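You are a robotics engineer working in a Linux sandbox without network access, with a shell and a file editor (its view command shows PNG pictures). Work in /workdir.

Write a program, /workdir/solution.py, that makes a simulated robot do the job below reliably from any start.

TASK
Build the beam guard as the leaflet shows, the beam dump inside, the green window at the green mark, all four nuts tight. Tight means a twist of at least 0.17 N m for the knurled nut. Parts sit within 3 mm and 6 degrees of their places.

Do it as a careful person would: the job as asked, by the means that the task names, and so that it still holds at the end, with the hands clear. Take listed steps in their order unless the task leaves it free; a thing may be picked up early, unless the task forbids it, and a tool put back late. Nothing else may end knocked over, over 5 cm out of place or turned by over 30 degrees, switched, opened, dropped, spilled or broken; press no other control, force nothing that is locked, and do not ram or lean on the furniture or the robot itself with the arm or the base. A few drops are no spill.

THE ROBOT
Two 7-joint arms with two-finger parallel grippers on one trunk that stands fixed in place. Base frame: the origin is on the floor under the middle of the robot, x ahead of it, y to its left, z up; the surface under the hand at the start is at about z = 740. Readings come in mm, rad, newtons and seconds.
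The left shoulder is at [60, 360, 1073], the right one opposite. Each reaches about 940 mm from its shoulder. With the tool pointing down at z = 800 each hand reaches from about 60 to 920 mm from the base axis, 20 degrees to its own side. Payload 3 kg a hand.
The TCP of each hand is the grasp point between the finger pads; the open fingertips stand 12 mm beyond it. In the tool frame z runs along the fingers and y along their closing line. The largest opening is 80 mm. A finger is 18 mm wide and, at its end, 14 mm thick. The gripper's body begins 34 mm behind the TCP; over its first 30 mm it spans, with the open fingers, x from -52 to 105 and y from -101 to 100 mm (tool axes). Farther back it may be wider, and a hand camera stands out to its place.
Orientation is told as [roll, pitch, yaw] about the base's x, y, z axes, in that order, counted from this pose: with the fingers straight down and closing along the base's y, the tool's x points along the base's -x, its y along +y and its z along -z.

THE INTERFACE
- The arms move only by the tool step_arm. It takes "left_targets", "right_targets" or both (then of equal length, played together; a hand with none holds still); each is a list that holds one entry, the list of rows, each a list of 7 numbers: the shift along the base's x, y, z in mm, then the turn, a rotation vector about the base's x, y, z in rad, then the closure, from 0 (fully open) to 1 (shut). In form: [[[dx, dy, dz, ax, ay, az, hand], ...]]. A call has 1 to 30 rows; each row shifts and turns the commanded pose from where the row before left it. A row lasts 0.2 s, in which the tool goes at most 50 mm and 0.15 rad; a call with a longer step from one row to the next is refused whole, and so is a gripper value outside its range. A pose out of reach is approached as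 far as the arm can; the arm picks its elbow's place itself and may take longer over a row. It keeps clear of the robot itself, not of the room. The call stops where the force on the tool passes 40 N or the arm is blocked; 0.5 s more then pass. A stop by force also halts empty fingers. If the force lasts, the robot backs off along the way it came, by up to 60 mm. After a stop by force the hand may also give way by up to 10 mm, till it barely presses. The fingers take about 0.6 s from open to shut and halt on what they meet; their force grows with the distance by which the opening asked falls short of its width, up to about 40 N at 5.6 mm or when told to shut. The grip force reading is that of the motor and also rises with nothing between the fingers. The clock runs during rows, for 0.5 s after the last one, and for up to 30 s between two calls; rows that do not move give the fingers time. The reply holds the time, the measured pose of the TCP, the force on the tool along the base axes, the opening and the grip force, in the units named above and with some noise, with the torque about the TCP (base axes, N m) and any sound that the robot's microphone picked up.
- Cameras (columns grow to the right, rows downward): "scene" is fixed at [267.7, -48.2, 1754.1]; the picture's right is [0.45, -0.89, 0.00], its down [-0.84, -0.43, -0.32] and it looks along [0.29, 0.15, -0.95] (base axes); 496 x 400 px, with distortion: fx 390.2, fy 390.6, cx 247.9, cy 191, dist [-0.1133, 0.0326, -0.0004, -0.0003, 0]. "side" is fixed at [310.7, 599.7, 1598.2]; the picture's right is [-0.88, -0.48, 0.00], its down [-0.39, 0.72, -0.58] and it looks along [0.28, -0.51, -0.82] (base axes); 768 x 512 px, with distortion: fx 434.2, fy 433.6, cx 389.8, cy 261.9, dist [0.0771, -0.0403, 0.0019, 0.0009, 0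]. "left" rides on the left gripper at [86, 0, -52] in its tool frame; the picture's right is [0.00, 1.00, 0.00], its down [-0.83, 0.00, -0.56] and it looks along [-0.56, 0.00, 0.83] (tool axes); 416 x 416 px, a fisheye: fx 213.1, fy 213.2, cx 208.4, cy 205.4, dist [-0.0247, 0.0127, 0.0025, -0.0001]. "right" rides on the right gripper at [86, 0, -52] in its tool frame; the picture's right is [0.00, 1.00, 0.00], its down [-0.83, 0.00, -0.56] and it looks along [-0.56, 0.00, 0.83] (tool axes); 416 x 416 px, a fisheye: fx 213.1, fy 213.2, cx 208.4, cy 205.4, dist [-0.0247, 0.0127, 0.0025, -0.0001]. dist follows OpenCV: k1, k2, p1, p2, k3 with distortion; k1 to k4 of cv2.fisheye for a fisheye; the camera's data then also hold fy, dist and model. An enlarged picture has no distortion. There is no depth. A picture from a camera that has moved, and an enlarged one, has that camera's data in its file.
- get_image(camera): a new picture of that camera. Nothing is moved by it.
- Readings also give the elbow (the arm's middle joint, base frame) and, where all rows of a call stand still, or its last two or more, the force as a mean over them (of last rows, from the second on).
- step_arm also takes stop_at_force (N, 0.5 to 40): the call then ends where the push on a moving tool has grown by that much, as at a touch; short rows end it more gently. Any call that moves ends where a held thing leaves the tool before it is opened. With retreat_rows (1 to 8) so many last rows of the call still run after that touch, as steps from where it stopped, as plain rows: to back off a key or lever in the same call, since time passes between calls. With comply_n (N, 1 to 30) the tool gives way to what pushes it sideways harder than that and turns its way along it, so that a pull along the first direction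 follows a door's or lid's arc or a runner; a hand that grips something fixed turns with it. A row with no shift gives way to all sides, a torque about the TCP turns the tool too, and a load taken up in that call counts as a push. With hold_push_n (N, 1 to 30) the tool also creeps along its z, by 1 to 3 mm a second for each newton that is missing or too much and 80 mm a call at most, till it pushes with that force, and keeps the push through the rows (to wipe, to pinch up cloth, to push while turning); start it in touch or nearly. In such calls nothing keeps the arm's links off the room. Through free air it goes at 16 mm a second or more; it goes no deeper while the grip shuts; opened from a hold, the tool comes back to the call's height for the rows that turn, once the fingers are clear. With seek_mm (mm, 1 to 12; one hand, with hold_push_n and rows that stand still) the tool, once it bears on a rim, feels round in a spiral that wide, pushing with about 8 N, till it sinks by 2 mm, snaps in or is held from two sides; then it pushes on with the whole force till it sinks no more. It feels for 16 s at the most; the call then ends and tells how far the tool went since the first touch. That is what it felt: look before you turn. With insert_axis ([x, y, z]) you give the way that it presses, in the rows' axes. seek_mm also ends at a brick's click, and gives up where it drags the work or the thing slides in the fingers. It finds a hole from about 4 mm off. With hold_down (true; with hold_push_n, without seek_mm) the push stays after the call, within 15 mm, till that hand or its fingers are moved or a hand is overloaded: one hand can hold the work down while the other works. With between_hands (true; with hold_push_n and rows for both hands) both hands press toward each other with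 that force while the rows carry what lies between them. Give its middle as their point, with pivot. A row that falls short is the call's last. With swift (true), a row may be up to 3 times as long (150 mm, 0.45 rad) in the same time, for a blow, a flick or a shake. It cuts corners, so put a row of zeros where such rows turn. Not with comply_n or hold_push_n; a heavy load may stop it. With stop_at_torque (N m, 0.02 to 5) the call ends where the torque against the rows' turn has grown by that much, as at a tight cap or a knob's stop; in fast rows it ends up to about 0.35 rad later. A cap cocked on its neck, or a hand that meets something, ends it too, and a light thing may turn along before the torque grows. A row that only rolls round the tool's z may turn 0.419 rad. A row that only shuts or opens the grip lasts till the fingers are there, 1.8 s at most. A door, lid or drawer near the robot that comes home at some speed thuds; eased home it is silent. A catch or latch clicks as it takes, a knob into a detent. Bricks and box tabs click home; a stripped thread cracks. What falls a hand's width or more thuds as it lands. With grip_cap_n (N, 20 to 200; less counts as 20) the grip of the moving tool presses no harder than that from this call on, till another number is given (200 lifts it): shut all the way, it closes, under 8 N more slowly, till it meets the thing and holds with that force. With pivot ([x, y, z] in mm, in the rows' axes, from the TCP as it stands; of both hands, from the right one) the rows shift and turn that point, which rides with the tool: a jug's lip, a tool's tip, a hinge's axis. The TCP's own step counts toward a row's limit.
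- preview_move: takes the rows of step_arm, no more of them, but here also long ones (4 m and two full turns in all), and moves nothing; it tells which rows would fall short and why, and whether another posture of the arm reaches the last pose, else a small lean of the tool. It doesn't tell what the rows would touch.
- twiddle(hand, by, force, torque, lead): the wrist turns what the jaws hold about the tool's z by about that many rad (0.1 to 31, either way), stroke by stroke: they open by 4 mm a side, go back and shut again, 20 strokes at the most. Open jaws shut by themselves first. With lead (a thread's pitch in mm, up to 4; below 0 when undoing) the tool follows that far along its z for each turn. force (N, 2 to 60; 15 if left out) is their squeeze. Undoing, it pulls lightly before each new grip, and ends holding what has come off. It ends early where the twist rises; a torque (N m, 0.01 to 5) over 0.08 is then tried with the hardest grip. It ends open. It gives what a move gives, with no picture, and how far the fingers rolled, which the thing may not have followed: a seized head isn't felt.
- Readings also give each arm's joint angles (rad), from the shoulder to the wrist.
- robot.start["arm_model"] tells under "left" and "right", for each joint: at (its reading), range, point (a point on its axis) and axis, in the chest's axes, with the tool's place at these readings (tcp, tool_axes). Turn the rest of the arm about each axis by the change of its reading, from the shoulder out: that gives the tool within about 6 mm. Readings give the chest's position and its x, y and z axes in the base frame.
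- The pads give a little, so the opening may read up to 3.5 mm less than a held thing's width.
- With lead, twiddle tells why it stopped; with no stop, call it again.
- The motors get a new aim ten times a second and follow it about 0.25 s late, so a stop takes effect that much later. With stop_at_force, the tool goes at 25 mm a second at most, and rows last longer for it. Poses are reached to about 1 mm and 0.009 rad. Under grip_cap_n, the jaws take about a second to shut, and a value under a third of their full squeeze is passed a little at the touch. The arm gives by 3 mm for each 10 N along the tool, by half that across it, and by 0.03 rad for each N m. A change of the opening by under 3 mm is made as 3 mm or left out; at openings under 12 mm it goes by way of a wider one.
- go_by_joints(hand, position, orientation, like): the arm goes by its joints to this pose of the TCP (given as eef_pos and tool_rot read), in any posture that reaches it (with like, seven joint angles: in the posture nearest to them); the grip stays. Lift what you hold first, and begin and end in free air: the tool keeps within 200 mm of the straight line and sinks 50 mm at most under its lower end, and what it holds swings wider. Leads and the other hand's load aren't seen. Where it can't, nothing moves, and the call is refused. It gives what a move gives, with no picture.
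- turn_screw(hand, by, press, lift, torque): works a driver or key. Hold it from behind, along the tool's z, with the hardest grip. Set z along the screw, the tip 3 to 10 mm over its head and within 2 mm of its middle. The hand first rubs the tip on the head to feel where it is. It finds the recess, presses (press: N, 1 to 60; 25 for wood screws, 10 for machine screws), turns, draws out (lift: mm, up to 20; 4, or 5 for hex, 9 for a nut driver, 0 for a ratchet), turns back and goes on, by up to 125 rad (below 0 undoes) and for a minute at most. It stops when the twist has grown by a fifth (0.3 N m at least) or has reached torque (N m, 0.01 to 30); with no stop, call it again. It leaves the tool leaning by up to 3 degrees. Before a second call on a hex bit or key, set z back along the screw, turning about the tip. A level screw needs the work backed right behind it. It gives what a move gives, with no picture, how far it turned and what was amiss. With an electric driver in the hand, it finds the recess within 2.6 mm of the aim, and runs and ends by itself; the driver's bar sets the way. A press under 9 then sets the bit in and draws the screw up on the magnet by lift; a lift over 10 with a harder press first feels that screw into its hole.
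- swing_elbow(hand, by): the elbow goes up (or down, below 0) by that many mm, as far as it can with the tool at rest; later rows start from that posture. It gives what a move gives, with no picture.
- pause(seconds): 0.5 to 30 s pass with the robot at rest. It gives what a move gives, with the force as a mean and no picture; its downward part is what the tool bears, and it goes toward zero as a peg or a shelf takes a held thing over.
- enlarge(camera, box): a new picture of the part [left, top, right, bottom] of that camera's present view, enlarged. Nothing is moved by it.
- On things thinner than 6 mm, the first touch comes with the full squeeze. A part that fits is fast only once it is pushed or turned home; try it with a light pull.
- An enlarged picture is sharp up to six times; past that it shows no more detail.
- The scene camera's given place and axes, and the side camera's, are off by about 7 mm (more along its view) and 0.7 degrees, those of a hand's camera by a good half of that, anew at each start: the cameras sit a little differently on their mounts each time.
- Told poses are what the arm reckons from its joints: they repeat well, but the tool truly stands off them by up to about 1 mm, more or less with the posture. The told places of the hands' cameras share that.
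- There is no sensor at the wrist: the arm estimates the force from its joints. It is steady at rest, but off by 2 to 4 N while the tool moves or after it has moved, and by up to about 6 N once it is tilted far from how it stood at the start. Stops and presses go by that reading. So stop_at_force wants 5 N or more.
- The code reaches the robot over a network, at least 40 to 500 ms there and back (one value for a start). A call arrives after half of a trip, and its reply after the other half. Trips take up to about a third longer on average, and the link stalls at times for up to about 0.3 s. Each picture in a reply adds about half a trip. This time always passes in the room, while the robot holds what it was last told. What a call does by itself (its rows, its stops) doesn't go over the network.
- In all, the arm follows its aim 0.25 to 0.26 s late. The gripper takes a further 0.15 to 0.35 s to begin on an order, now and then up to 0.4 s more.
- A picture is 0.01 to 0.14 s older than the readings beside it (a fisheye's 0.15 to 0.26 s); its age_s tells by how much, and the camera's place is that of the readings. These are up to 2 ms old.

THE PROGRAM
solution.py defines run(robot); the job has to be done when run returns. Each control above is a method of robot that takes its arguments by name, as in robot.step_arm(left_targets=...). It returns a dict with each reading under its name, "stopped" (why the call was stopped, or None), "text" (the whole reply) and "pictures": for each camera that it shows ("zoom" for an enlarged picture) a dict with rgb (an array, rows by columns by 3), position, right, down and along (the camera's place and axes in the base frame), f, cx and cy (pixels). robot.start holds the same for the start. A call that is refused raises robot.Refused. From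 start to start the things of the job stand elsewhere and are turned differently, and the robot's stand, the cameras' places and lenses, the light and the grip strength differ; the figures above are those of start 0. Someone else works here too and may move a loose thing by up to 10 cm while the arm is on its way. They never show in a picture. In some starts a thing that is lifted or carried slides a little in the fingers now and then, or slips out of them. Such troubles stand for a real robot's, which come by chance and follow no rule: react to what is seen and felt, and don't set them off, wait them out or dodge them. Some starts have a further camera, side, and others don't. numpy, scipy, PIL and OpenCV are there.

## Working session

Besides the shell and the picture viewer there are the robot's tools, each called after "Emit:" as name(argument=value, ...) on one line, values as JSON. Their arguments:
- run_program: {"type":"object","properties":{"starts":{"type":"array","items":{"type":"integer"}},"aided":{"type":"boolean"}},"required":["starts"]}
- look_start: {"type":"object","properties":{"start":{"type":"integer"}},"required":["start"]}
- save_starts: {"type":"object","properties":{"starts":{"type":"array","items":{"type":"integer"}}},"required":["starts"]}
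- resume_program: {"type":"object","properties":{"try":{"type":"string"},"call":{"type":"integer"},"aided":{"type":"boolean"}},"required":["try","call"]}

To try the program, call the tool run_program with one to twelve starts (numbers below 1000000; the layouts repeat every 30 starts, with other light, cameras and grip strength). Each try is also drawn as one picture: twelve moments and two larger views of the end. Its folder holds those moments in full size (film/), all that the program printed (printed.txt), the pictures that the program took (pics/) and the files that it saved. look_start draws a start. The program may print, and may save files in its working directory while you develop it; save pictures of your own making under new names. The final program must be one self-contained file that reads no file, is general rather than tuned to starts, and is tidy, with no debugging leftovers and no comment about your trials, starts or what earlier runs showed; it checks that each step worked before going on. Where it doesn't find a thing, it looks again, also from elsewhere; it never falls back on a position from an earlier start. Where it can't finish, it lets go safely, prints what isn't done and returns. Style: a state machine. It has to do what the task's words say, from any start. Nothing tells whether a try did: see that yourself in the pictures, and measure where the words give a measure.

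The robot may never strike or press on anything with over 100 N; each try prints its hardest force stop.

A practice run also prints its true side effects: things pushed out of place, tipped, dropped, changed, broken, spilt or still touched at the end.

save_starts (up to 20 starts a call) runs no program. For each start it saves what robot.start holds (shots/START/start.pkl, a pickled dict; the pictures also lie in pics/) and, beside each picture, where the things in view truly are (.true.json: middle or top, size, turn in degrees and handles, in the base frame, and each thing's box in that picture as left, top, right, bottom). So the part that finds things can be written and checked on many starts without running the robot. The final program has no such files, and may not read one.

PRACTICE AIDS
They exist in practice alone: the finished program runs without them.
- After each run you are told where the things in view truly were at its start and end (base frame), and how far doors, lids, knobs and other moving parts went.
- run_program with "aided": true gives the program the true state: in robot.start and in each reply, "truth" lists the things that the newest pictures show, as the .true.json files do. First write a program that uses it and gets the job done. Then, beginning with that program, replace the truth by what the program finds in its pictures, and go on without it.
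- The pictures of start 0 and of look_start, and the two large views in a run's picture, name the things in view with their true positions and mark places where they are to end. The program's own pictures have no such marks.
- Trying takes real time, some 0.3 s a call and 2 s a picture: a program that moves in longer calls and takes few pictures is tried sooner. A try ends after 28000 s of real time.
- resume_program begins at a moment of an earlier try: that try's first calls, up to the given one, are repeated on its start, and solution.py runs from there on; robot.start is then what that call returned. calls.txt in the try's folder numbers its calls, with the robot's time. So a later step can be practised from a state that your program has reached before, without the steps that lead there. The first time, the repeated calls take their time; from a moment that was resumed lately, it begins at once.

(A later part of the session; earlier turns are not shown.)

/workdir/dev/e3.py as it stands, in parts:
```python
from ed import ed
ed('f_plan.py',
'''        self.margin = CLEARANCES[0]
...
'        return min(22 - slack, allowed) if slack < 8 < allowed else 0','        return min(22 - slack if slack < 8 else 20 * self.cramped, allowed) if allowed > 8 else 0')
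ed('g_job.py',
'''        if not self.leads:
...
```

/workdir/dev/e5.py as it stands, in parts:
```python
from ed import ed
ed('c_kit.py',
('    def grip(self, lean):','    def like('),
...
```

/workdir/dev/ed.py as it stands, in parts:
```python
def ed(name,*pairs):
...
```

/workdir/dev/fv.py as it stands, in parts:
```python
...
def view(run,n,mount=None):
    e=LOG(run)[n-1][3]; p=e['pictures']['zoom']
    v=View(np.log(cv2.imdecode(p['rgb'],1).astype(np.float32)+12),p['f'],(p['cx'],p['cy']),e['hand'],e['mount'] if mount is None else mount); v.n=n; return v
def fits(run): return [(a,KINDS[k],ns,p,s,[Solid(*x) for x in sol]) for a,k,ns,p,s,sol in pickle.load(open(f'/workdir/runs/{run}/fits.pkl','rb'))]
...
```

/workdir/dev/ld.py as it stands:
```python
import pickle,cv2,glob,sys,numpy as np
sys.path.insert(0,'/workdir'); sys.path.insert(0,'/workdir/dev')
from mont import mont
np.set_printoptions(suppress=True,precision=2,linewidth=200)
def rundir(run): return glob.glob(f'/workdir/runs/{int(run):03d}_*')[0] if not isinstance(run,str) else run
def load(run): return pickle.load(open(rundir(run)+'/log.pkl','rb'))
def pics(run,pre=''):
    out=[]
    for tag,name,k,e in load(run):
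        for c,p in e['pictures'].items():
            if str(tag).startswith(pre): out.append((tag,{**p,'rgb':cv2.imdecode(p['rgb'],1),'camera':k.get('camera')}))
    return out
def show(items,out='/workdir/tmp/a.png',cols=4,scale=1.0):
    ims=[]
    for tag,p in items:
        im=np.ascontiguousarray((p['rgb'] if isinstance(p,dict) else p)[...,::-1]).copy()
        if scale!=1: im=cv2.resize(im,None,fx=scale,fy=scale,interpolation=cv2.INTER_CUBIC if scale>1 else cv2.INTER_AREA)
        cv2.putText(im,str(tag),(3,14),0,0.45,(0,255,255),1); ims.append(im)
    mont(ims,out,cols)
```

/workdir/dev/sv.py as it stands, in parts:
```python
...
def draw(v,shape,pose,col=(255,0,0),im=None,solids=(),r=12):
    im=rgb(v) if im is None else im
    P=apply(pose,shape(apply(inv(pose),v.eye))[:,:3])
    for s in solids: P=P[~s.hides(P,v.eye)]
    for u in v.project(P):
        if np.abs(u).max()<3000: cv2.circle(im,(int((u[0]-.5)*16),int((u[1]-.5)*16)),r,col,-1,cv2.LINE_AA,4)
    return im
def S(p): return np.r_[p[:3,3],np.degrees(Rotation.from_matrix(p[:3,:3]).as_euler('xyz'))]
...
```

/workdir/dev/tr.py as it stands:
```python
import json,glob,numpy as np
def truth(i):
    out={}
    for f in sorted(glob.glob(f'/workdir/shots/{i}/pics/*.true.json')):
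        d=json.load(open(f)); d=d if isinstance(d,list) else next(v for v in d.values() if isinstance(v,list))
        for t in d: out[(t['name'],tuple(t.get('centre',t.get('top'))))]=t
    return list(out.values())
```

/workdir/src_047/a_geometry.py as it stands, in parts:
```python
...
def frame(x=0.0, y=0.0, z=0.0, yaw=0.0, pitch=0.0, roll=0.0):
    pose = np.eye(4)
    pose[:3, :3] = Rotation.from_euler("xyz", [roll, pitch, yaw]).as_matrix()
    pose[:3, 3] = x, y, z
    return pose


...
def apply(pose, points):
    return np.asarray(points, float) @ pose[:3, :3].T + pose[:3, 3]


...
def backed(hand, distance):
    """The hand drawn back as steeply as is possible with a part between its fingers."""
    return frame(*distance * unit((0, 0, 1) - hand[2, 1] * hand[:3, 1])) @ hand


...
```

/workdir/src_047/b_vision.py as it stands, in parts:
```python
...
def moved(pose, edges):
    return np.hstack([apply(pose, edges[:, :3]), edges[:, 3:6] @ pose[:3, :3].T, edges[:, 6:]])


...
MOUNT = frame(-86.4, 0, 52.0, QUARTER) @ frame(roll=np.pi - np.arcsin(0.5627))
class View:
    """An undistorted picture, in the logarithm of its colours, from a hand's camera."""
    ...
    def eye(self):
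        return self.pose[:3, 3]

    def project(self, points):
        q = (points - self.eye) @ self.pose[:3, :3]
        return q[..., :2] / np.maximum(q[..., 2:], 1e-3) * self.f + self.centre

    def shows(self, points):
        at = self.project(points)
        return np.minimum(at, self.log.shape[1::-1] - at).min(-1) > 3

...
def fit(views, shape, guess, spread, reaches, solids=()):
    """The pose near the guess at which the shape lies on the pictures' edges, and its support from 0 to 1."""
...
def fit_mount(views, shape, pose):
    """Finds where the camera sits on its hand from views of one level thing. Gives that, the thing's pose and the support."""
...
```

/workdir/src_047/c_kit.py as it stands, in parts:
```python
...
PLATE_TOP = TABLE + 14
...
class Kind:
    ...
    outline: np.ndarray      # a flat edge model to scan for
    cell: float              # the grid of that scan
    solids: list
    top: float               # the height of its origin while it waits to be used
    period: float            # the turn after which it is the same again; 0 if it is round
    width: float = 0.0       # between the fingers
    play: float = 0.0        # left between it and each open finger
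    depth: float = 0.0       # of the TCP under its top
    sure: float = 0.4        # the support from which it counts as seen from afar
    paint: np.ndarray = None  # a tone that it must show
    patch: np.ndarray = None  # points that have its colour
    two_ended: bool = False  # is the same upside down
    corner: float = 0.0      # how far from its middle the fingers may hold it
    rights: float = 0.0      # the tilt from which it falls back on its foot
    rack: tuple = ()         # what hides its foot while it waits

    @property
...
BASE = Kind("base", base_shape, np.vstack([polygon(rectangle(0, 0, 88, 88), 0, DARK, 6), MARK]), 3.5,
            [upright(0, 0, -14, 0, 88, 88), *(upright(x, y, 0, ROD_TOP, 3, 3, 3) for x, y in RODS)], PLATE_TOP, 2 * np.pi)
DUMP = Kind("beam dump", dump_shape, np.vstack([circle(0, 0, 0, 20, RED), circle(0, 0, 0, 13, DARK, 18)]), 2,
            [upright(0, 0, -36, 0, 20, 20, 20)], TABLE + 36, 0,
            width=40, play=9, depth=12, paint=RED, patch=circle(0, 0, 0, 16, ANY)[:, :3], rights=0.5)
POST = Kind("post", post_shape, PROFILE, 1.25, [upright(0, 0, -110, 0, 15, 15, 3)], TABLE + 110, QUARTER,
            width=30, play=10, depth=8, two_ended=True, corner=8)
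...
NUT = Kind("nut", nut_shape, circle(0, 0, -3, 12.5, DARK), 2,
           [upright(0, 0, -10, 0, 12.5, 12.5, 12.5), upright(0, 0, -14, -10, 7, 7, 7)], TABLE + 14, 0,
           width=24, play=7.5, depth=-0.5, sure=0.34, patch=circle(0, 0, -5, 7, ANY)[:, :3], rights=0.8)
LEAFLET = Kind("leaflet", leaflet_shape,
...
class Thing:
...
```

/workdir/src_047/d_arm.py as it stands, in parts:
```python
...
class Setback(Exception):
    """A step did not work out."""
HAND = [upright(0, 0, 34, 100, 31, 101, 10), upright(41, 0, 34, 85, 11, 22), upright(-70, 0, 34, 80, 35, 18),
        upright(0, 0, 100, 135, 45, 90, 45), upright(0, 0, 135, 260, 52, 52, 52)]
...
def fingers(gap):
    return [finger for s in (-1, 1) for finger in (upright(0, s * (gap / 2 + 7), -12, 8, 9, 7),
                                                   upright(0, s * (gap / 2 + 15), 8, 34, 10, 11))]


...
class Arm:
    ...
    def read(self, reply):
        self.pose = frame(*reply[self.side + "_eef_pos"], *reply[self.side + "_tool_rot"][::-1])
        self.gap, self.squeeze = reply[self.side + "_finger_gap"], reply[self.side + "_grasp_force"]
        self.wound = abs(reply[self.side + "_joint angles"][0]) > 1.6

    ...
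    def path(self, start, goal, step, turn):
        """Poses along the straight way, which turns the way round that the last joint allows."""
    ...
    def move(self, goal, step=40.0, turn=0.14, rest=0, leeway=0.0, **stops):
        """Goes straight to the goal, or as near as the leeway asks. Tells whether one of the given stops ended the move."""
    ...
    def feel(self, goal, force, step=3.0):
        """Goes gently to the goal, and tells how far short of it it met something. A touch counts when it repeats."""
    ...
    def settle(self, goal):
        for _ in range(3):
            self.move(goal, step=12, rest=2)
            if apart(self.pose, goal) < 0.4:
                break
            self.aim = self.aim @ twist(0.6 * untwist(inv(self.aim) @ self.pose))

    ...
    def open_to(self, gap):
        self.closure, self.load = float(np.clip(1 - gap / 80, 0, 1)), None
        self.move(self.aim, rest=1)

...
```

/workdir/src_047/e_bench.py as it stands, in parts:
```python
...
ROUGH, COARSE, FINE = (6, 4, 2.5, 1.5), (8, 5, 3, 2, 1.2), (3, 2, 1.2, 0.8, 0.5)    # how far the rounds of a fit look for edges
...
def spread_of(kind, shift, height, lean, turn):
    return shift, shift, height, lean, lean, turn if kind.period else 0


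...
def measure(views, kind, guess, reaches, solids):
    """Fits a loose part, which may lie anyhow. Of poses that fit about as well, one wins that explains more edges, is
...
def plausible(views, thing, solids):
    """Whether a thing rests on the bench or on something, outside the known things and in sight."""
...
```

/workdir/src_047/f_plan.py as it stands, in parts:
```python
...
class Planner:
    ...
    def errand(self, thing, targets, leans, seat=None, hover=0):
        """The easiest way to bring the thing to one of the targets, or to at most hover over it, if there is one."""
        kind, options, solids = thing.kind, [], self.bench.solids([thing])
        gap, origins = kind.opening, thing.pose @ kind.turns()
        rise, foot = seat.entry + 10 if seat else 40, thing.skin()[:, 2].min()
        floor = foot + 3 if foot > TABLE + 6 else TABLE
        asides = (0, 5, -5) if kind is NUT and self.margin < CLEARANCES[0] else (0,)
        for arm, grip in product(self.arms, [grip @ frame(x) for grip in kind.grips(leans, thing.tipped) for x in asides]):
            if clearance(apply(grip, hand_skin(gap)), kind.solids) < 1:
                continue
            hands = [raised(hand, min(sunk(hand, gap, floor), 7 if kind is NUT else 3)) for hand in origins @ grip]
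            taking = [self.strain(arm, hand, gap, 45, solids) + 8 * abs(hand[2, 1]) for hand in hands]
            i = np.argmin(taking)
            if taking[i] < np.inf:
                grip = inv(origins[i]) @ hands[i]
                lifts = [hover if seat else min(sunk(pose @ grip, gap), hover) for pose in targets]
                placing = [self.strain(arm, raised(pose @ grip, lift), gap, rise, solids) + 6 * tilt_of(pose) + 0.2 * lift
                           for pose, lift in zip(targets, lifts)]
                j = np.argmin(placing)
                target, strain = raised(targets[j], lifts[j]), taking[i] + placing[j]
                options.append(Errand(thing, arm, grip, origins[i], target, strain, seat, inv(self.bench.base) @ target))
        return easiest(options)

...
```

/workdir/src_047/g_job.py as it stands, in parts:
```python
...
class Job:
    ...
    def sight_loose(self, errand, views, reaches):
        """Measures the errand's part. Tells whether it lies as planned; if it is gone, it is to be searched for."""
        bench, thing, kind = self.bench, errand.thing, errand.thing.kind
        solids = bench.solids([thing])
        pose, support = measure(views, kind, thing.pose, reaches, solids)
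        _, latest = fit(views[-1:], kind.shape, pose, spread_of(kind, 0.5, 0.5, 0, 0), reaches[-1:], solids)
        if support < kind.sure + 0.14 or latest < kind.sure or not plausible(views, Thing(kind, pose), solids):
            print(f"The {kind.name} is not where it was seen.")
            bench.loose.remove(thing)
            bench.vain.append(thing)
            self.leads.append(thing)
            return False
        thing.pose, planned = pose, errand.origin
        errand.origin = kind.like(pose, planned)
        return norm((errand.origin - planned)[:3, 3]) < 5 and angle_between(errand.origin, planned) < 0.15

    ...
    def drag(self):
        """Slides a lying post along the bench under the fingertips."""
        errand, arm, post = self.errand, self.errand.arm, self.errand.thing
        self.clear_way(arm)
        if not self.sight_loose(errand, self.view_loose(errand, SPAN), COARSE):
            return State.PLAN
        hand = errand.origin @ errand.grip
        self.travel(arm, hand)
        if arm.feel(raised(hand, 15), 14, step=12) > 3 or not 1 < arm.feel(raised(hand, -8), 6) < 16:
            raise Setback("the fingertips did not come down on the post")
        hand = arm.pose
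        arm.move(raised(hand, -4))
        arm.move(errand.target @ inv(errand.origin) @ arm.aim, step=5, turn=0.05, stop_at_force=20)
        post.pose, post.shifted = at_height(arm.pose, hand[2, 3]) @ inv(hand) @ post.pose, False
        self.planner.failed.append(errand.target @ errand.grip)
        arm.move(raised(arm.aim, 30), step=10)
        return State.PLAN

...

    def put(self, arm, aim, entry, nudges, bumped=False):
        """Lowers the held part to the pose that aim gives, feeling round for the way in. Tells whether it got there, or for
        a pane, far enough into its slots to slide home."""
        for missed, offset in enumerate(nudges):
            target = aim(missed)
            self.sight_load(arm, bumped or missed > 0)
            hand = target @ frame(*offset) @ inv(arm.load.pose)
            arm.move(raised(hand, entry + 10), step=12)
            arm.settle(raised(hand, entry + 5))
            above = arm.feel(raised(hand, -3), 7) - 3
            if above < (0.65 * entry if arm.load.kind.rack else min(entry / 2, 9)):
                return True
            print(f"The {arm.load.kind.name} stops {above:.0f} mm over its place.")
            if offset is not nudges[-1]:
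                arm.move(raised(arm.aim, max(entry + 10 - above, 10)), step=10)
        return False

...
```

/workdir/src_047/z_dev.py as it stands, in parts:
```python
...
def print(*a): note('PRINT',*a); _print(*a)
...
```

View /workdir/runs/048_start391/film.png

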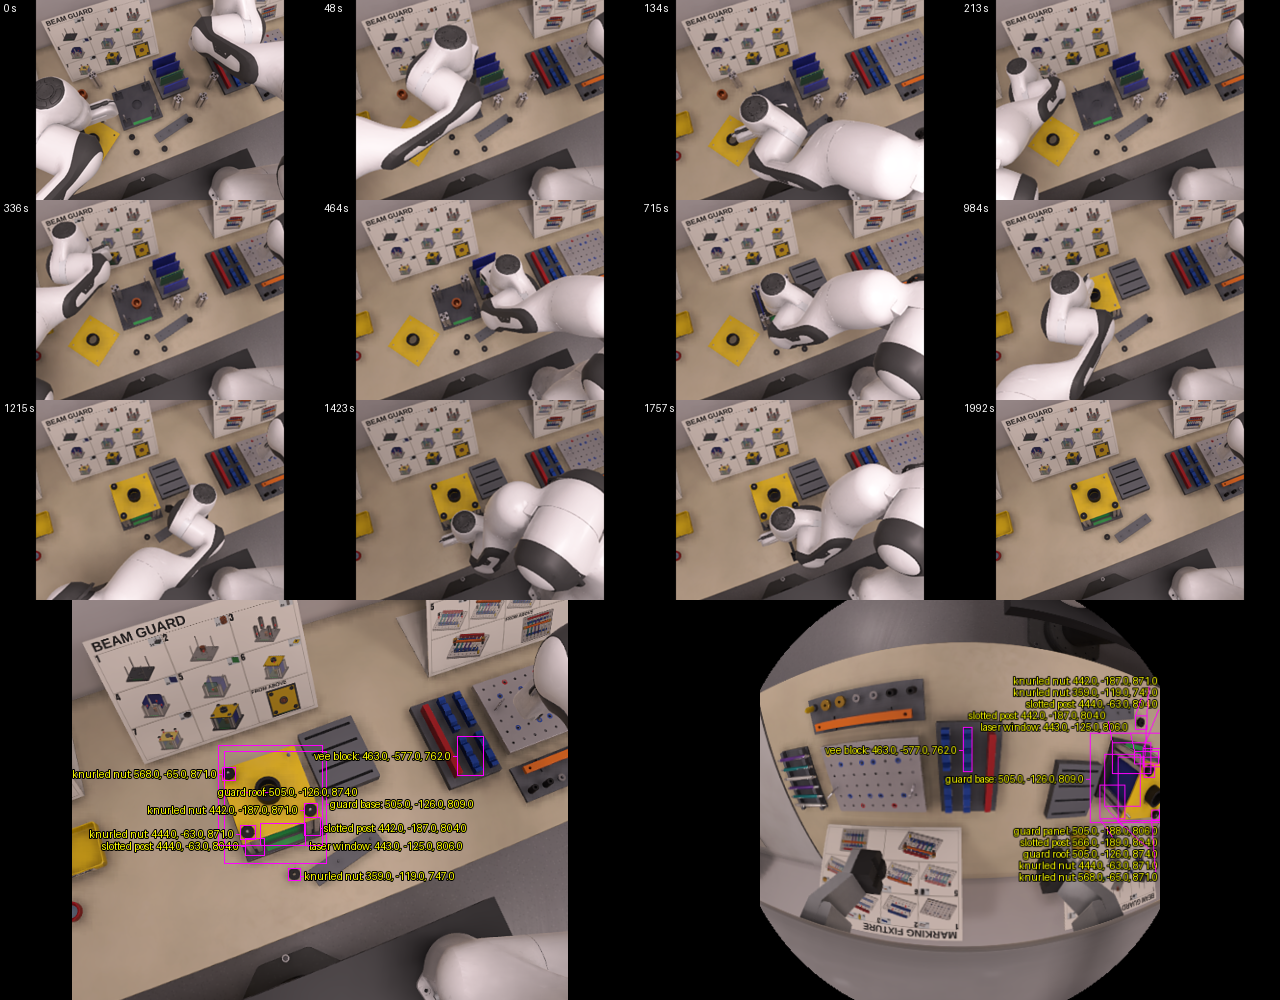

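```bash
cd /workdir/dev; cat sv.py | head -40; cat ../runs/048_start384/pics/002_zoom.json | head -c 900; cat > pv.py <<'E'
from sv import *
import json,glob,os
def pics(run):
    return sorted(int(os.path.basename(f).split('_')[0]) for f in glob.glob(f'/workdir/runs/{run}/pics/*_zoom.png'))
def pview(run,n,mount=MOUNT):
    j=json.load(open(f'/workdir/runs/{run}/pics/{n:03d}_zoom.json')); im=cv2.imread(f'/workdir/runs/{run}/pics/{n:03d}_zoom.png')[...,::-1]
    cam=np.eye(4); cam[:3,:3]=np.column_stack([j[k] for k in('right','down','along')]); cam[:3,3]=j['position']
    cam[:3,:3]=Rotation.from_matrix(cam[:3,:3]).as_matrix()
    v=View(np.log(im.astype(np.float32)+12),j['f'],(j['cx'],j['cy']),cam@inv(MOUNT),mount); v.n=n; v.j=j; return v
if __name__=='__main__':
    run=sys.argv[1]; c=np.array(eval(sys.argv[2]),float); lo,hi=map(int,sys.argv[3:5])
    for n in pics(run):
        if lo<=n<=hi:
            v=pview(run,n)
            if v.shows(c[None])[0] and norm(v.project(c[None])[0]/v.log.shape[1::-1]-.5)<.2: sys.stdout.write(f'{n} {v.log.shape[:2]} f{v.f:.0f} {S(v.hand)[[0,1,2,4,5]].round()}\n')
E
python3 pv.py 048_start384 "(623,94,765)" 0 400
```

```text
from ld import *
from tr import truth
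import time
for f in ('a_geometry','b_vision','c_kit','d_arm','e_bench','f_plan'): exec(open(f'/workdir/src/{f}.py').read())
def told_pose(p):
    pose=frame(*p['position']); pose[:3,:3]=Rotation.from_matrix(np.column_stack([p[k] for k in('right','down','along')])).as_matrix(); return pose
def mk(p,mount=MOUNT): return View(np.log(p['rgb'].astype(np.float32)+12),p['f'],(p['cx'],p['cy']),told_pose(p)@inv(MOUNT),mount)
def survey(n):
    P=pics(f'/workdir/runs/007_start{n}','survey'); return [stitch([mk(p) for t,p in P[i:i+4]],MOUNT) for i in range(0,16,4)]
def rgb(v): return np.clip(np.exp(v.log)-12,0,255).astype(np.uint8)
def draw(v,shape,pose,col=(255,0,0),im=None,solids=(),r=12):
    im=rgb(v) if im is None else im
    P=apply(pose,shape(apply(inv(pose),v.eye))[:,:3])
    for s in solids: P=P[~s.hides(P,v.eye)]
    for u in v.project(P):
        if np.abs(u).max()<3000: cv2.circle(im,(int((u[0]-.5)*16),int((u[1]-.5)*16)),r,col,-1,cv2.LINE_AA,4)
    return im
def S(p): return np.r_[p[:3,3],np.degrees(Rotation.from_matrix(p[:3,:3]).as_euler('xyz'))]
NAMES={BASE:'guard base',DUMP:'beam dump',POST:'slotted post',PANEL:'guard panel',WINDOW:'laser window',ROOF:'guard roof',NUT:'knurled nut'}
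Kind.__repr__=lambda s:s.name
{"position": [349.5, 215.1, 1181.6], "right": [0.0015, 1.0, 0.0026], "down": [0.8263, -0.0027, 0.5632], "along": [0.5632, 0.0013, -0.8263], "f": 415.2, "cx": 396.7, "cy": 499.7, "age_s": 0.183}11 (416, 416) f416 [ 437. -214. 1130.    0.    0.]
13 (416, 416) f415 [ 680.  215. 1130.   -0.   -0.]
128 (416, 416) f1092 [624.  95. 981.   0.  60.]
130 (416, 416) f1072 [564. 129. 980.   0.  60.]
135 (416, 416) f654 [624.  95. 808.   0.  60.]
167 (416, 416) f1080 [622.  94. 979.  -0.  60.]
169 (416, 416) f1082 [561. 129. 979.  -0.  60.]
176 (416, 416) f654 [624.  94. 809.  -1.  60.]
208 (416, 416) f1075 [623.  94. 979.  -0.  60.]
210 (416, 416) f1072 [562. 129. 979.  -0.  60.]
215 (416, 416) f660 [624.  94. 809.  -0.  60.]
248 (416, 416) f416 [ 482.  273. 1129.    0.    0.]
256 (416, 416) f416 [ 482. -157. 1131.   -0.    0.]
258 (416, 416) f415 [ 726.  273. 1129.    0.    0.]
353 (416, 416) f416 [ 399. -183. 1130.   -0.   -0.]
```

```bash
cd /workdir/dev; python3 pv.py 048_start391 "(359,-119,750)" 900 1400 | tail -42; cat > t83.py <<'E'
from pv import *
run='048_start384'
out=[(str(n),rgb(pview(run,n))) for n in (128,130,135,176)]
show(out,cols=4,scale=.9)
E
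python3 t83.py
```

```text
918 (416, 416) f416 [ 420. -256. 1130.   -0.    0.]
936 (416, 416) f1552 [ 359. -120.  980.   -0.    0.]
938 (416, 416) f1552 [358. -50. 980.  -0.   0.]
943 (416, 416) f1070 [ 358. -119.  800.    0.   -0.]
961 (416, 416) f416 [ 484. -268. 1130.   -0.   -0.]
980 (416, 416) f1552 [ 359. -119.  980.   -0.    0.]
982 (416, 416) f1552 [359. -49. 979.  -0.   0.]
988 (416, 416) f1100 [ 357. -119.  800.   -0.   -0.]
1024 (416, 416) f1552 [ 358. -121.  981.   -0.   -0.]
1026 (416, 416) f1552 [358. -50. 981.  -0.  -0.]
1032 (416, 416) f1100 [ 358. -120.  801.   -0.   -0.]
1068 (416, 416) f1552 [ 358. -120.  981.   -0.   -0.]
1070 (416, 416) f1552 [358. -50. 981.  -0.  -0.]
1074 (416, 416) f1085 [ 358. -120.  801.   -0.   -0.]
1111 (416, 416) f1552 [ 358. -120.  980.    0.   -0.]
1113 (416, 416) f1552 [358. -50. 980.   0.  -0.]
1117 (416, 416) f1085 [ 358. -120.  799.    0.   -0.]
1137 (416, 416) f416 [ 420. -266. 1129.   -0.   -0.]
1156 (416, 416) f1552 [ 359. -120.  981.   -0.   -0.]
1158 (416, 416) f1552 [359. -50. 981.  -0.  -0.]
1164 (416, 416) f1039 [ 359. -119.  799.   -0.    0.]
```

View /workdir/tmp/a.png

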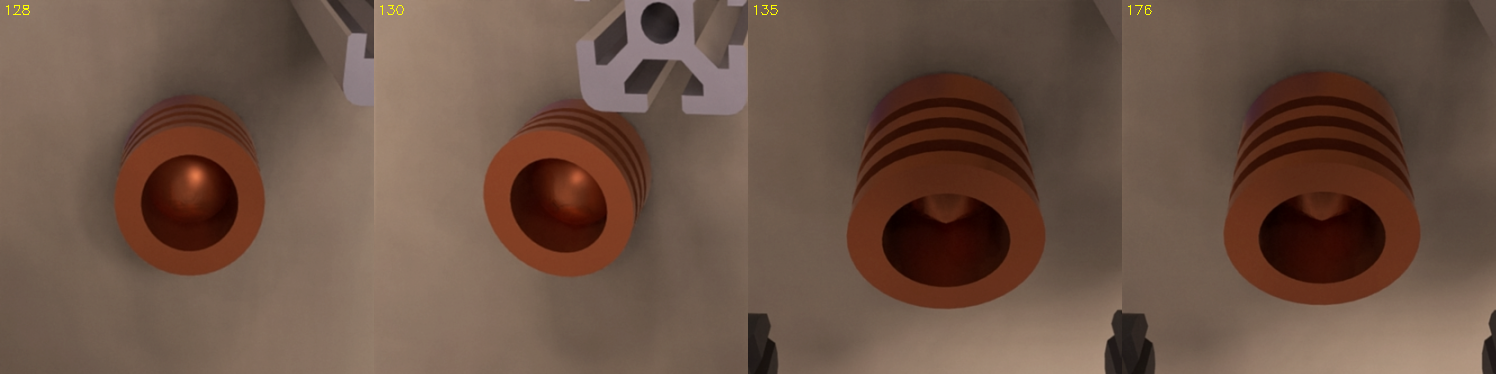

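```bash
cd /workdir/dev; sed -n 20,75p ../runs/048_start384/calls.txt | awk '{printf "%s:%s ",$1,$4}'; echo; cat > t83.py <<'E'
from pv import *
run='048_start384'
N=pics(run)
for n in N[16:28]: v=pview(run,n); print(n,v.f,S(v.hand)[[0,1,2,4,5]].round())
E
python3 t83.py
```

```text
20:enlarge 21:step_arm 22:go_by_joints 23:step_arm 24:enlarge 25:step_arm 26:enlarge 27:step_arm 28:enlarge 29:step_arm 30:enlarge 31:step_arm 32:enlarge 33:step_arm 34:go_by_joints 35:step_arm 36:enlarge 37:step_arm 38:enlarge 39:step_arm 40:enlarge 41:step_arm 42:enlarge 43:step_arm 44:enlarge 45:step_arm 46:go_by_joints 47:step_arm 48:step_arm 49:enlarge 50:step_arm 51:enlarge 52:step_arm 53:step_arm 54:step_arm 55:step_arm 56:step_arm 57:enlarge 58:step_arm 59:step_arm 60:step_arm 61:step_arm 62:step_arm 63:step_arm 64:step_arm 65:step_arm 66:enlarge 67:step_arm 68:step_arm 69:step_arm 70:step_arm 71:step_arm 72:step_arm 73:step_arm 74:step_arm 75:step_arm 
28 411.6 [ 517. -106. 1020.   -0.   22.]
31 378.8 [ 556. -105. 1020.   -0.  -53.]
33 377.7 [ 460. -177. 1020.   -0.  -53.]
36 377.6 [ 468. -139. 1020.    0. -133.]
38 393.8 [ 463. -103. 1020.   -0.  153.]
44 374.0 [ 516. -131. 1019.    0.  -40.]
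46 382.1 [ 482.  -45. 1019.   -0.   35.]
49 381.0 [ 551. -144. 1020.    0.   35.]
51 399.4 [ 480.  -85. 1020.   -0.  115.]
54 457.1 [ 462. -117. 1020.   -0. -170.]
61 1551.9 [ 362.  -62.  980.    0. -105.]
63 1530.8 [ 430.  -79.  980.    0. -105.]
```

```bash
cd /workdir/dev; cat > t83.py <<'E'
from pv import *
run='048_start384'
base=frame(492,-112,PLATE_TOP,np.radians(-89))
V=[pview(run,n) for n in (28,31,33,36,38)]
for v in V: v.screen=[s.moved(v.hand) for s in [HAND[0],*fingers(80)]]
M,base,s=fit_mount(V,base_shape,base); print(S(inv(MOUNT)@M),S(base),s)
post=Thing(POST,frame(557,67,850,np.radians(-122)))
solids=post.solids()+Thing(BASE,base).solids()
for a,b,c in ((128,130,135),(167,169,176),(208,210,215)):
    V=[pview(run,n,M) for n in (a,b,c)]
    for v in V: v.screen=[s.moved(v.hand) for s in [HAND[0],*fingers(58)]]
    pose=frame(623,94,776)
    for views,reaches in ((V[:2],COARSE),(V[1:],FINE)):
        pose,support=measure(views,DUMP,pose,reaches,solids)
        _,latest=fit(views[-1:],DUMP.shape,pose,spread_of(DUMP,.5,.5,0,0),reaches[-1:],solids)
        print(S(pose).round(1),round(support,2),round(latest,2),plausible(views,Thing(DUMP,pose),solids),[round(fit([v],DUMP.shape,pose,spread_of(DUMP,.5,.5,0,0),reaches[-1:],solids)[1],2) for v in views])
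show([(str(v.n),draw(v,DUMP.shape,pose,col=(0,255,0),solids=solids+v.screen,r=20)) for v in V],cols=3,scale=1.2)
E
python3 t83.py
```

```text
[-3.52 -1.73  0.78 -0.04  0.2   0.17] [ 491.12 -112.45  754.     -0.      0.    -89.17] 0.8764851501957639
[626.8  89.1 772.3  -0.   -0.    0. ] 0.86 0.88 True [np.float64(0.93), np.float64(0.88)]
[626.2  89.  773.4   0.    0.   -0. ] 0.51 0.27 True [np.float64(0.81), np.float64(0.27)]
[626.8  89.2 772.1  -0.   -0.    0. ] 0.83 0.92 True [np.float64(0.93), np.float64(0.92)]
[626.   89.  774.2   0.    0.   -0. ] 0.51 0.31 True [np.float64(0.8), np.float64(0.31)]
[626.9  89.2 772.1  -0.   -0.    0. ] 0.93 0.92 True [np.float64(0.94), np.float64(0.92)]
[626.3  89.1 773.3   0.    0.   -0. ] 0.53 0.25 True [np.float64(0.84), np.float64(0.25)]
```

View /workdir/tmp/a.png

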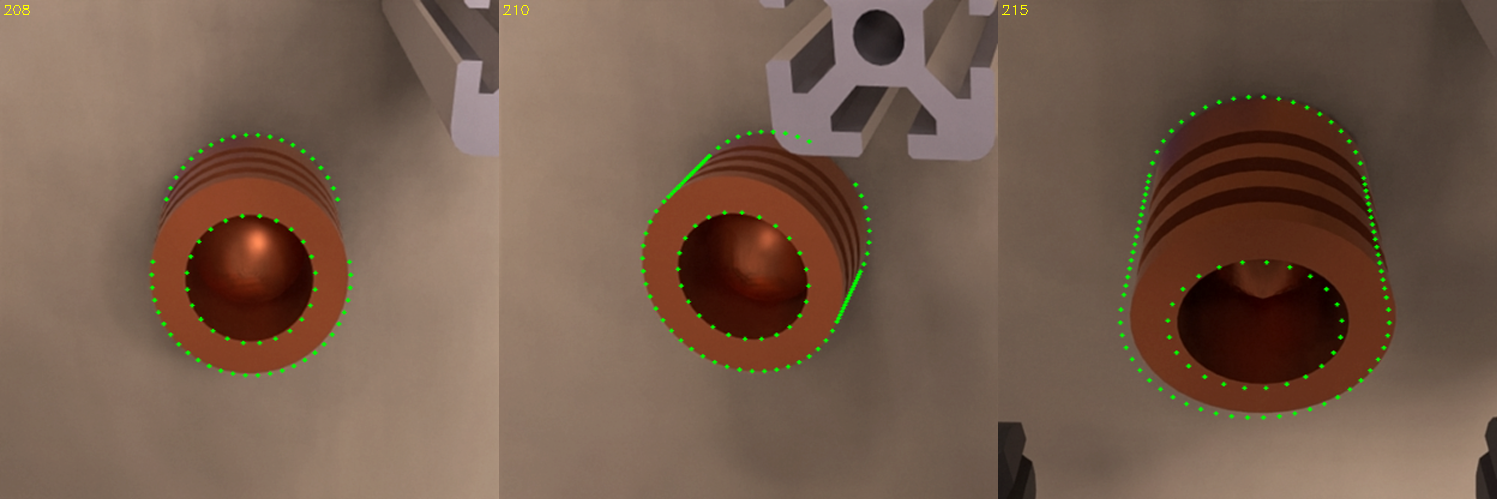

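```bash
cd /workdir/dev; sed -i 's/for n in (28,31,33,36,38)/for n in (44,46,49,51,54)/' t83.py; python3 t83.py; ls ../runs/048_start384/pics | sed -n '1,400p' | grep png | awk -F_ '$1>=120 && $1<=140' | tr '\n' ' '; python3 - <<'E'
import json
for n in (28,44,128,130,135): print(n,json.load(open(f'/workdir/runs/048_start384/pics/{n:03d}_zoom.json')))
E
```

```text
[ 0.95  2.14 -0.32 -0.17  0.28  0.44] [ 492.78 -111.88  754.     -0.      0.    -89.34] 0.8413245727145985
[623.8  94.4 775.3   0.   -0.   -0. ] 0.91 0.93 True [np.float64(0.93), np.float64(0.93)]
[623.9  94.5 775.    0.    0.   -0. ] 0.64 0.41 True [np.float64(0.95), np.float64(0.41)]
[623.8  94.4 775.4   0.   -0.   -0. ] 0.93 0.94 True [np.float64(0.94), np.float64(0.94)]
[623.8  94.5 775.4  -0.    0.   -0. ] 0.62 0.36 True [np.float64(0.95), np.float64(0.36)]
[624.1  94.6 774.5   0.   -0.   -0. ] 0.94 0.95 True [np.float64(0.94), np.float64(0.95)]
[623.5  94.4 775.8   0.    0.    0. ] 0.63 0.48 True [np.float64(0.9), np.float64(0.48)]
128_zoom.png 130_zoom.png 135_zoom.png 28 {'position': [437.1, -137.9, 1072.2], 'right': [-0.3699, 0.9291, 0.0014], 'down': [0.7673, 0.3046, 0.5644], 'along': [0.524, 0.2098, -0.8255], 'f': 411.6, 'cx': 188.5, 'cy': 437.9, 'age_s': 0.196}
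44 {'position': [449.1, -75.9, 1071.4], 'right': [0.6398, 0.7685, 0.0032], 'down': [0.6344, -0.5305, 0.5623], 'along': [0.4338, -0.3577, -0.8269], 'f': 374.0, 'cx': 213.1, 'cy': 425.2, 'age_s': 0.2}
128 {'position': [580.8, 20.0, 1032.9], 'right': [-0.8645, 0.5025, -0.0023], 'down': [0.4148, 0.7162, 0.5612], 'along': [0.2837, 0.4843, -0.8277], 'f': 1092.4, 'cx': 218.6, 'cy': 546.4, 'age_s': 0.201}
130 {'position': [520.1, 54.8, 1032.4], 'right': [-0.8647, 0.5023, -0.0022], 'down': [0.4144, 0.716, 0.5618], 'along': [0.2837, 0.4849, -0.8273], 'f': 1071.6, 'cx': 501.3, 'cy': 539.3, 'age_s': 0.197}
135 {'position': [580.8, 20.1, 860.1], 'right': [-0.865, 0.5016, -0.0024], 'down': [0.414, 0.7165, 0.5614], 'along': [0.2833, 0.4847, -0.8276], 'f': 653.5, 'cx': 221.7, 'cy': 156.5, 'age_s': 0.229}
```

```bash
cd /workdir/dev; cat > t84.py <<'E'
from pv import *
run='048_start391'
out=[]
for n in (936,938,943,1164):
    v=pview(run,n); im=rgb(v)
    hand=frame(359,-119.5,742.5)
    for s in (-1,1):
        P=apply(hand,[[x,s*y,5.5] for x,y in ((-9,19.5),(9,19.5),(9,33.5),(-9,33.5))])
        cv2.polylines(im,[v.project(P).astype(np.int32)],True,(0,255,0),1)
    out.append((str(n),im))
v=pview(run,918); out.append(('918',rgb(v)))
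show(out,cols=5,scale=.8)
E
python3 t84.py; sed -n '1,1114p' ../runs/048_start391/calls.txt | awk '$1>=790 && $1<=830{printf "%s:%s:%s ",$1,$2,substr($4,1,4)}'
```

```text
790:1471.4:enla 791:1474.1:step 792:1479.4:step 793:1480.8:step 794:1482.3:step 795:1482.6:enla 796:1485.1:step 797:1486.5:step 798:1488.0:step 799:1490.2:step 800:1491.3:step 801:1492.7:step 802:1493.9:step 803:1495.7:step 804:1499.6:step 805:1500.7:go_b 806:1502.5:step 807:1505.6:step 808:1505.9:enla 809:1506.4:enla 810:1506.9:enla 811:1507.5:enla 812:1511.3:step 813:1511.7:enla 814:1512.2:enla 815:1512.7:enla 816:1513.2:enla 817:1516.3:step 818:1516.6:enla 819:1517.1:enla 820:1517.7:enla 821:1518.2:enla 822:1521.2:step 823:1521.6:enla 824:1522.1:enla 825:1522.6:enla 826:1523.1:enla 827:1528.5:step 828:1530.0:go_b 829:1532.5:step 830:1532.8:enla 
```

View /workdir/tmp/a.png

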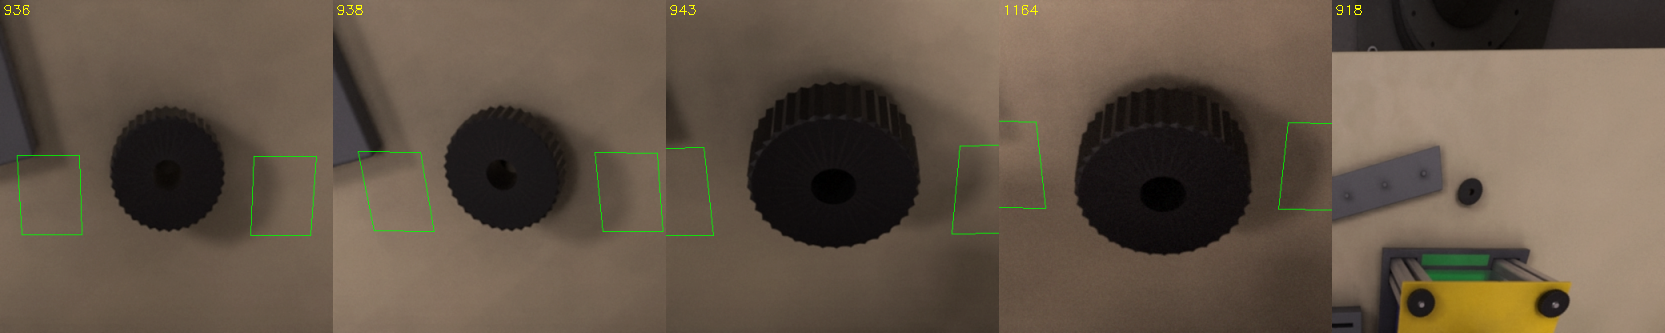

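```bash
cd /workdir/dev; cat > t85.py <<'E'
from st import *
import glob,os,builtins
P=builtins.print
rows=[]
for d in sorted(glob.glob('/workdir/runs/'+sys.argv[1])):
    run=os.path.basename(d)
    if not os.path.exists(d+'/fits.pkl'): continue
    L=LOG(run); notes=open(d+'/notes.txt').read().split('\n')
    rej={int(l.split()[0]) for l in notes if 'is not where it was seen' in l and 'PRINT The' in l}
    for name,kind,ns,p,s,sol in fits(run):
        if name!='sight_loose': continue
        b=ns[-1]; a=max(i for i in range(1,b) if L[i-1][1]=='enlarge')
        V=[view(run,a),view(run,b)]
        close=V[1].hand[2,3]<V[0].hand[2,3]-15; r=FINE if close else COARSE
        sol0=sol[:-6] if False else sol
        old=fit(V[-1:],kind.shape,p,spread_of(kind,.5,.5,0,0),r[-1:],sol)[1]
        joint=fit(V,kind.shape,p,spread_of(kind,.5,.5,0,0),r[-1:],sol)[1]
        new=[fit([v],kind.shape,p,spread_of(kind,1,1,0,0),(1.5,r[-1]),sol)[1] for v in V]
        rows.append((kind.name,close,b in rej,joint-kind.sure-.14,old-kind.sure,np.mean(new)-kind.sure-.14,new[1]-kind.sure))
        if b in rej and max(new)>.3: P(run[9:],b,kind.name,close,np.round([joint,old,*new],2))
    _L=sys.modules['fv']._L if 'fv' in sys.modules else {}; _L.clear()
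for k in {r[0] for r in rows}:
    for close in (False,True):
        A=np.array([r[3:] for r in rows if r[0]==k and r[1]==close and not r[2]])
        if len(A): P(k,close,len(A),'min',A.min(0).round(2),'p10',np.percentile(A,10,axis=0).round(2))
E
(timeout 250 python3 t85.py '047_*' > ../tmp/o1.txt 2>&1 &  timeout 250 python3 t85.py '045_*' > ../tmp/o2.txt 2>&1; wait); cat ../tmp/o1.txt ../tmp/o2.txt
```

```text
369 517 nut True [0.23 0.   1.   0.  ]
370 59 beam dump True [0.28 0.   0.95 0.  ]
blue panel False 36 min [0.16 0.41 0.25 0.42] p10 [0.23 0.45 0.28 0.48]
blue panel True 36 min [0.18 0.32 0.28 0.31] p10 [0.3  0.39 0.32 0.42]
roof False 11 min [0.08 0.24 0.15 0.3 ] p10 [0.12 0.26 0.16 0.31]
roof True 11 min [0.08 0.25 0.08 0.21] p10 [0.1  0.27 0.17 0.31]
green window False 12 min [0.02 0.12 0.02 0.13] p10 [0.03 0.19 0.06 0.18]
green window True 12 min [0.08 0.19 0.07 0.18] p10 [0.11 0.23 0.09 0.23]
beam dump False 14 min [0.24 0.41 0.3  0.41] p10 [0.31 0.47 0.36 0.48]
beam dump True 13 min [0.21 0.34 0.13 0.48] p10 [0.28 0.46 0.24 0.49]
nut False 64 min [0.1  0.18 0.1  0.21] p10 [0.24 0.36 0.27 0.36]
nut True 57 min [ 0.11  0.26 -0.12  0.26] p10 [0.28 0.39 0.31 0.4 ]
post False 54 min [-0.    0.13  0.09  0.16] p10 [0.23 0.32 0.25 0.33]
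post True 54 min [ 0.09  0.19 -0.14  0.17] p10 [0.22 0.44 0.25 0.44]
359 404 roof True [0.29 0.02 0.76 0.02]
363 409 roof True [0.29 0.01 0.76 0.01]
367 459 roof True [0.29 0.01 0.76 0.01]
368 372 roof True [0.25 0.03 0.66 0.04]
blue panel False 37 min [0.22 0.39 0.23 0.42] p10 [0.29 0.46 0.33 0.48]
blue panel True 37 min [0.32 0.37 0.27 0.28] p10 [0.35 0.47 0.35 0.49]
green window False 12 min [-0.01  0.14  0.05  0.15] p10 [0.03 0.17 0.05 0.2 ]
green window True 12 min [0.04 0.18 0.11 0.22] p10 [0.05 0.19 0.12 0.23]
post False 52 min [0.05 0.19 0.1  0.19] p10 [0.24 0.31 0.25 0.31]
post True 52 min [0.17 0.35 0.2  0.35] p10 [0.22 0.41 0.23 0.41]
nut False 57 min [0.15 0.28 0.15 0.29] p10 [0.29 0.44 0.33 0.44]
nut True 54 min [0.12 0.3  0.09 0.29] p10 [0.26 0.37 0.32 0.37]
beam dump False 14 min [0.31 0.46 0.36 0.47] p10 [0.33 0.47 0.37 0.47]
beam dump True 14 min [0.27 0.35 0.35 0.44] p10 [0.31 0.44 0.37 0.47]
roof False 17 min [0.12 0.19 0.14 0.24] p10 [0.13 0.28 0.15 0.31]
roof True 13 min [0.12 0.3  0.08 0.29] p10 [0.13 0.31 0.15 0.33]
```

```bash
cd /workdir/dev; cat ed.py; python3 - <<'E'
from ed import ed
ed('g_job.py','''        _, latest = fit(views[-1:], kind.shape, pose, spread_of(kind, 0.5, 0.5, 0, 0), reaches[-1:], solids)
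        if support < kind.sure + 0.14 or latest < kind.sure or not plausible(views, Thing(kind, pose), solids):
''','''        each = [fit([view], kind.shape, pose, spread_of(kind, 1, 1, 0, 0), (1.5, reaches[-1]), solids)[1] for view in views]
        seen = max(support, np.mean(each)) > kind.sure + 0.14 and each[-1] > kind.sure
        if not seen or not plausible(views, Thing(kind, pose), solids):
''','''            self.leads.append(thing)
            return False
''','''            self.leads.append(thing)
            self.planner.failed.append(errand.origin @ errand.grip)
            return False
''','''        hand = errand.origin @ errand.grip
        arm.settle(backed(hand, min(kind.depth + 20 + 15 * thing.tipped, 45)))
        if arm.feel(hand, 7) > 3:
            raise Setback(f"the fingers met something beside the {kind.name}")
''','''        self.reach_round(arm, thing, errand.origin @ errand.grip)
''','''    def put(self, arm, aim, entry, nudges, bumped=False):
''','''    def reach_round(self, arm, thing, hand):
        """Lowers the open fingers round a part. If they meet something, they try once more, less widely opened, and make do
        with a shallow hold."""
        kind = thing.kind
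        above = backed(hand, min(kind.depth + 20 + 15 * thing.tipped, 45))
        arm.settle(above)
        if arm.feel(hand, 7) <= 3:
            return
        arm.settle(above)
        arm.open_to(kind.width + 7)
        short = arm.feel(hand, 7)
        if short > kind.shallow:
            raise Setback(f"the fingers met something beside the {kind.name}")
        if short > 0:
            arm.move(backed(arm.aim, 1.5), rest=1)

    def put(self, arm, aim, entry, nudges, bumped=False):
''')
ed('c_kit.py','''    sure: float = 0.4 ''','''    shallow: float = 3.0     # by how much less deep the fingers may hold it
    sure: float = 0.4 ''','''width=24, play=7.5, depth=-0.5, sure=0.34,''','''width=24, play=7.5, depth=-0.5, shallow=7, sure=0.34,''')
ed('f_plan.py','7 if kind is NUT else 3','kind.shallow')
E
cd ..; awk 'length>128' src/[a-g]_*.py; cd dev; python3 t83.py >/dev/null; cat > t86.py <<'E'
from pv import *
run='048_start388'
for n in pics(run):
    if 150<n<520:
        v=pview(run,n)
        if 560<v.f<760 and v.hand[2,3]>960: print(n,round(v.f),S(v.hand)[[0,1,2,4,5]].round(),end=' | ')
E
python3 t86.py | cut -c1-2500
```

```text
def ed(name,*pairs):
    p='/workdir/src/'+name; s=open(p).read()
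    for a,b in zip(pairs[::2],pairs[1::2]):
        if isinstance(a,tuple):
            i=s.index(a[0]); j=s.index(a[1],i) if a[1] else len(s); s=s[:i]+b+s[j:]
        else:
            assert s.count(a)==1,(name,s.count(a),a); s=s.replace(a,b)
    open(p,'w').write(s)
454 567 [ 652. -231.  979.    0.   96.] | 456 571 [ 582. -238.  979.    0.   96.] | 485 639 [554.  21. 980.   0. 176.] | 487 645 [549. -59. 980.   0. 176.] | 491 567 [ 611. -236.  980.   -0.   96.] | 493 568 [ 541. -244.  980.   -0.   96.] | 
```

```bash
cd /workdir/dev; cat > t86.py <<'E'
from pv import *
run='048_start388'
s=[]
for n in pics(run):
    if 120<n<450:
        v=pview(run,n); s.append(f'{n}:f{v.f:.0f}:{v.hand[0,3]:.0f},{v.hand[1,3]:.0f},{v.hand[2,3]:.0f}')
print(' '.join(s))
E
python3 t86.py | cut -c1-3600
```

```text
121:f433:493,24,996 134:f295:493,24,977 135:f1339:492,24,977 138:f1218:499,104,977 141:f949:356,-284,976 143:f932:364,-213,977 150:f684:354,-283,884 158:f350:481,-99,996 159:f1552:481,-99,996 160:f432:481,-99,996 170:f306:481,-100,976 171:f1318:481,-100,976 173:f1234:487,-20,976 177:f948:416,-272,976 179:f935:348,-255,976 183:f684:415,-273,884 191:f346:618,14,997 192:f1552:618,14,997 193:f431:618,14,997 204:f426:618,15,1037 205:f1552:618,15,1037 206:f1552:618,15,1037 208:f1552:614,-30,1037 209:f508:614,-30,1037 220:f430:618,14,1037 221:f1552:618,14,1037 222:f1552:618,14,1037 224:f1552:615,-31,1037 225:f508:615,-31,1037 234:f429:617,15,1038 235:f1552:617,15,1038 236:f1552:617,15,1038 239:f1552:613,-31,1038 240:f509:613,-31,1037 249:f429:618,15,1037 250:f1552:618,15,1037 251:f1552:618,15,1037 253:f1552:614,-31,1037 254:f508:614,-31,1037 264:f426:617,14,1038 265:f1552:617,14,1038 266:f1552:617,14,1038 268:f1552:614,-30,1037 269:f508:614,-30,1037 279:f425:618,15,1037 280:f1552:618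,15,1037 281:f1552:618,15,1037 283:f1552:613,-30,1037 284:f507:614,-30,1036 293:f430:618,14,1037 294:f1552:618,14,1037 295:f1552:618,14,1037 297:f1552:614,-31,1036 298:f507:614,-31,1036 310:f430:617,14,1037 311:f1552:617,14,1037 312:f1552:617,14,1037 314:f1552:614,-30,1037 315:f507:614,-30,1037 331:f426:618,14,1037 332:f1552:618,14,1037 333:f1552:618,14,1037 335:f1552:614,-31,1037 336:f507:614,-31,1037 343:f380:415,-274,995 358:f415:483,273,1128 359:f416:483,273,1128 360:f416:483,273,1128 361:f416:483,273,1128 363:f415:483,-155,1130 364:f416:483,-155,1130 365:f416:483,-156,1130 366:f416:483,-156,1130 368:f415:727,273,1127 369:f416:727,273,1127 370:f416:727,273,1127 371:f416:727,273,1127 373:f415:726,-155,1130 374:f416:726,-155,1130 375:f416:726,-155,1130 376:f416:726,-155,1130 381:f392:549,-40,980 384:f942:415,-269,980 386:f934:484,-285,980 390:f666:414,-270,888 398:f496:608,-107,999 399:f1552:608,-107,999 400:f420:608,-107,999 413:f466:606,-107,980 414:f1313:606,-107,980 416:f1221:527,-101,980 420:f942:401,-363,980 422:f934:448,-310,979 428:f671:399,-361,888 436:f327:616,17,999 437:f1552:616,17,999 438:f418:616,17,999 448:f286:617,16,979 449:f1293:617,16,979
```

```bash
cd /workdir/dev; cat > t87.py <<'E'
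from pv import *
run='048_start388'
out=[(str(n),rgb(pview(run,n))) for n in (160,193,192,209,206,315,336,343)]
show(out,cols=4,scale=.9)
E
python3 t87.py
```

```text
(no output)
```

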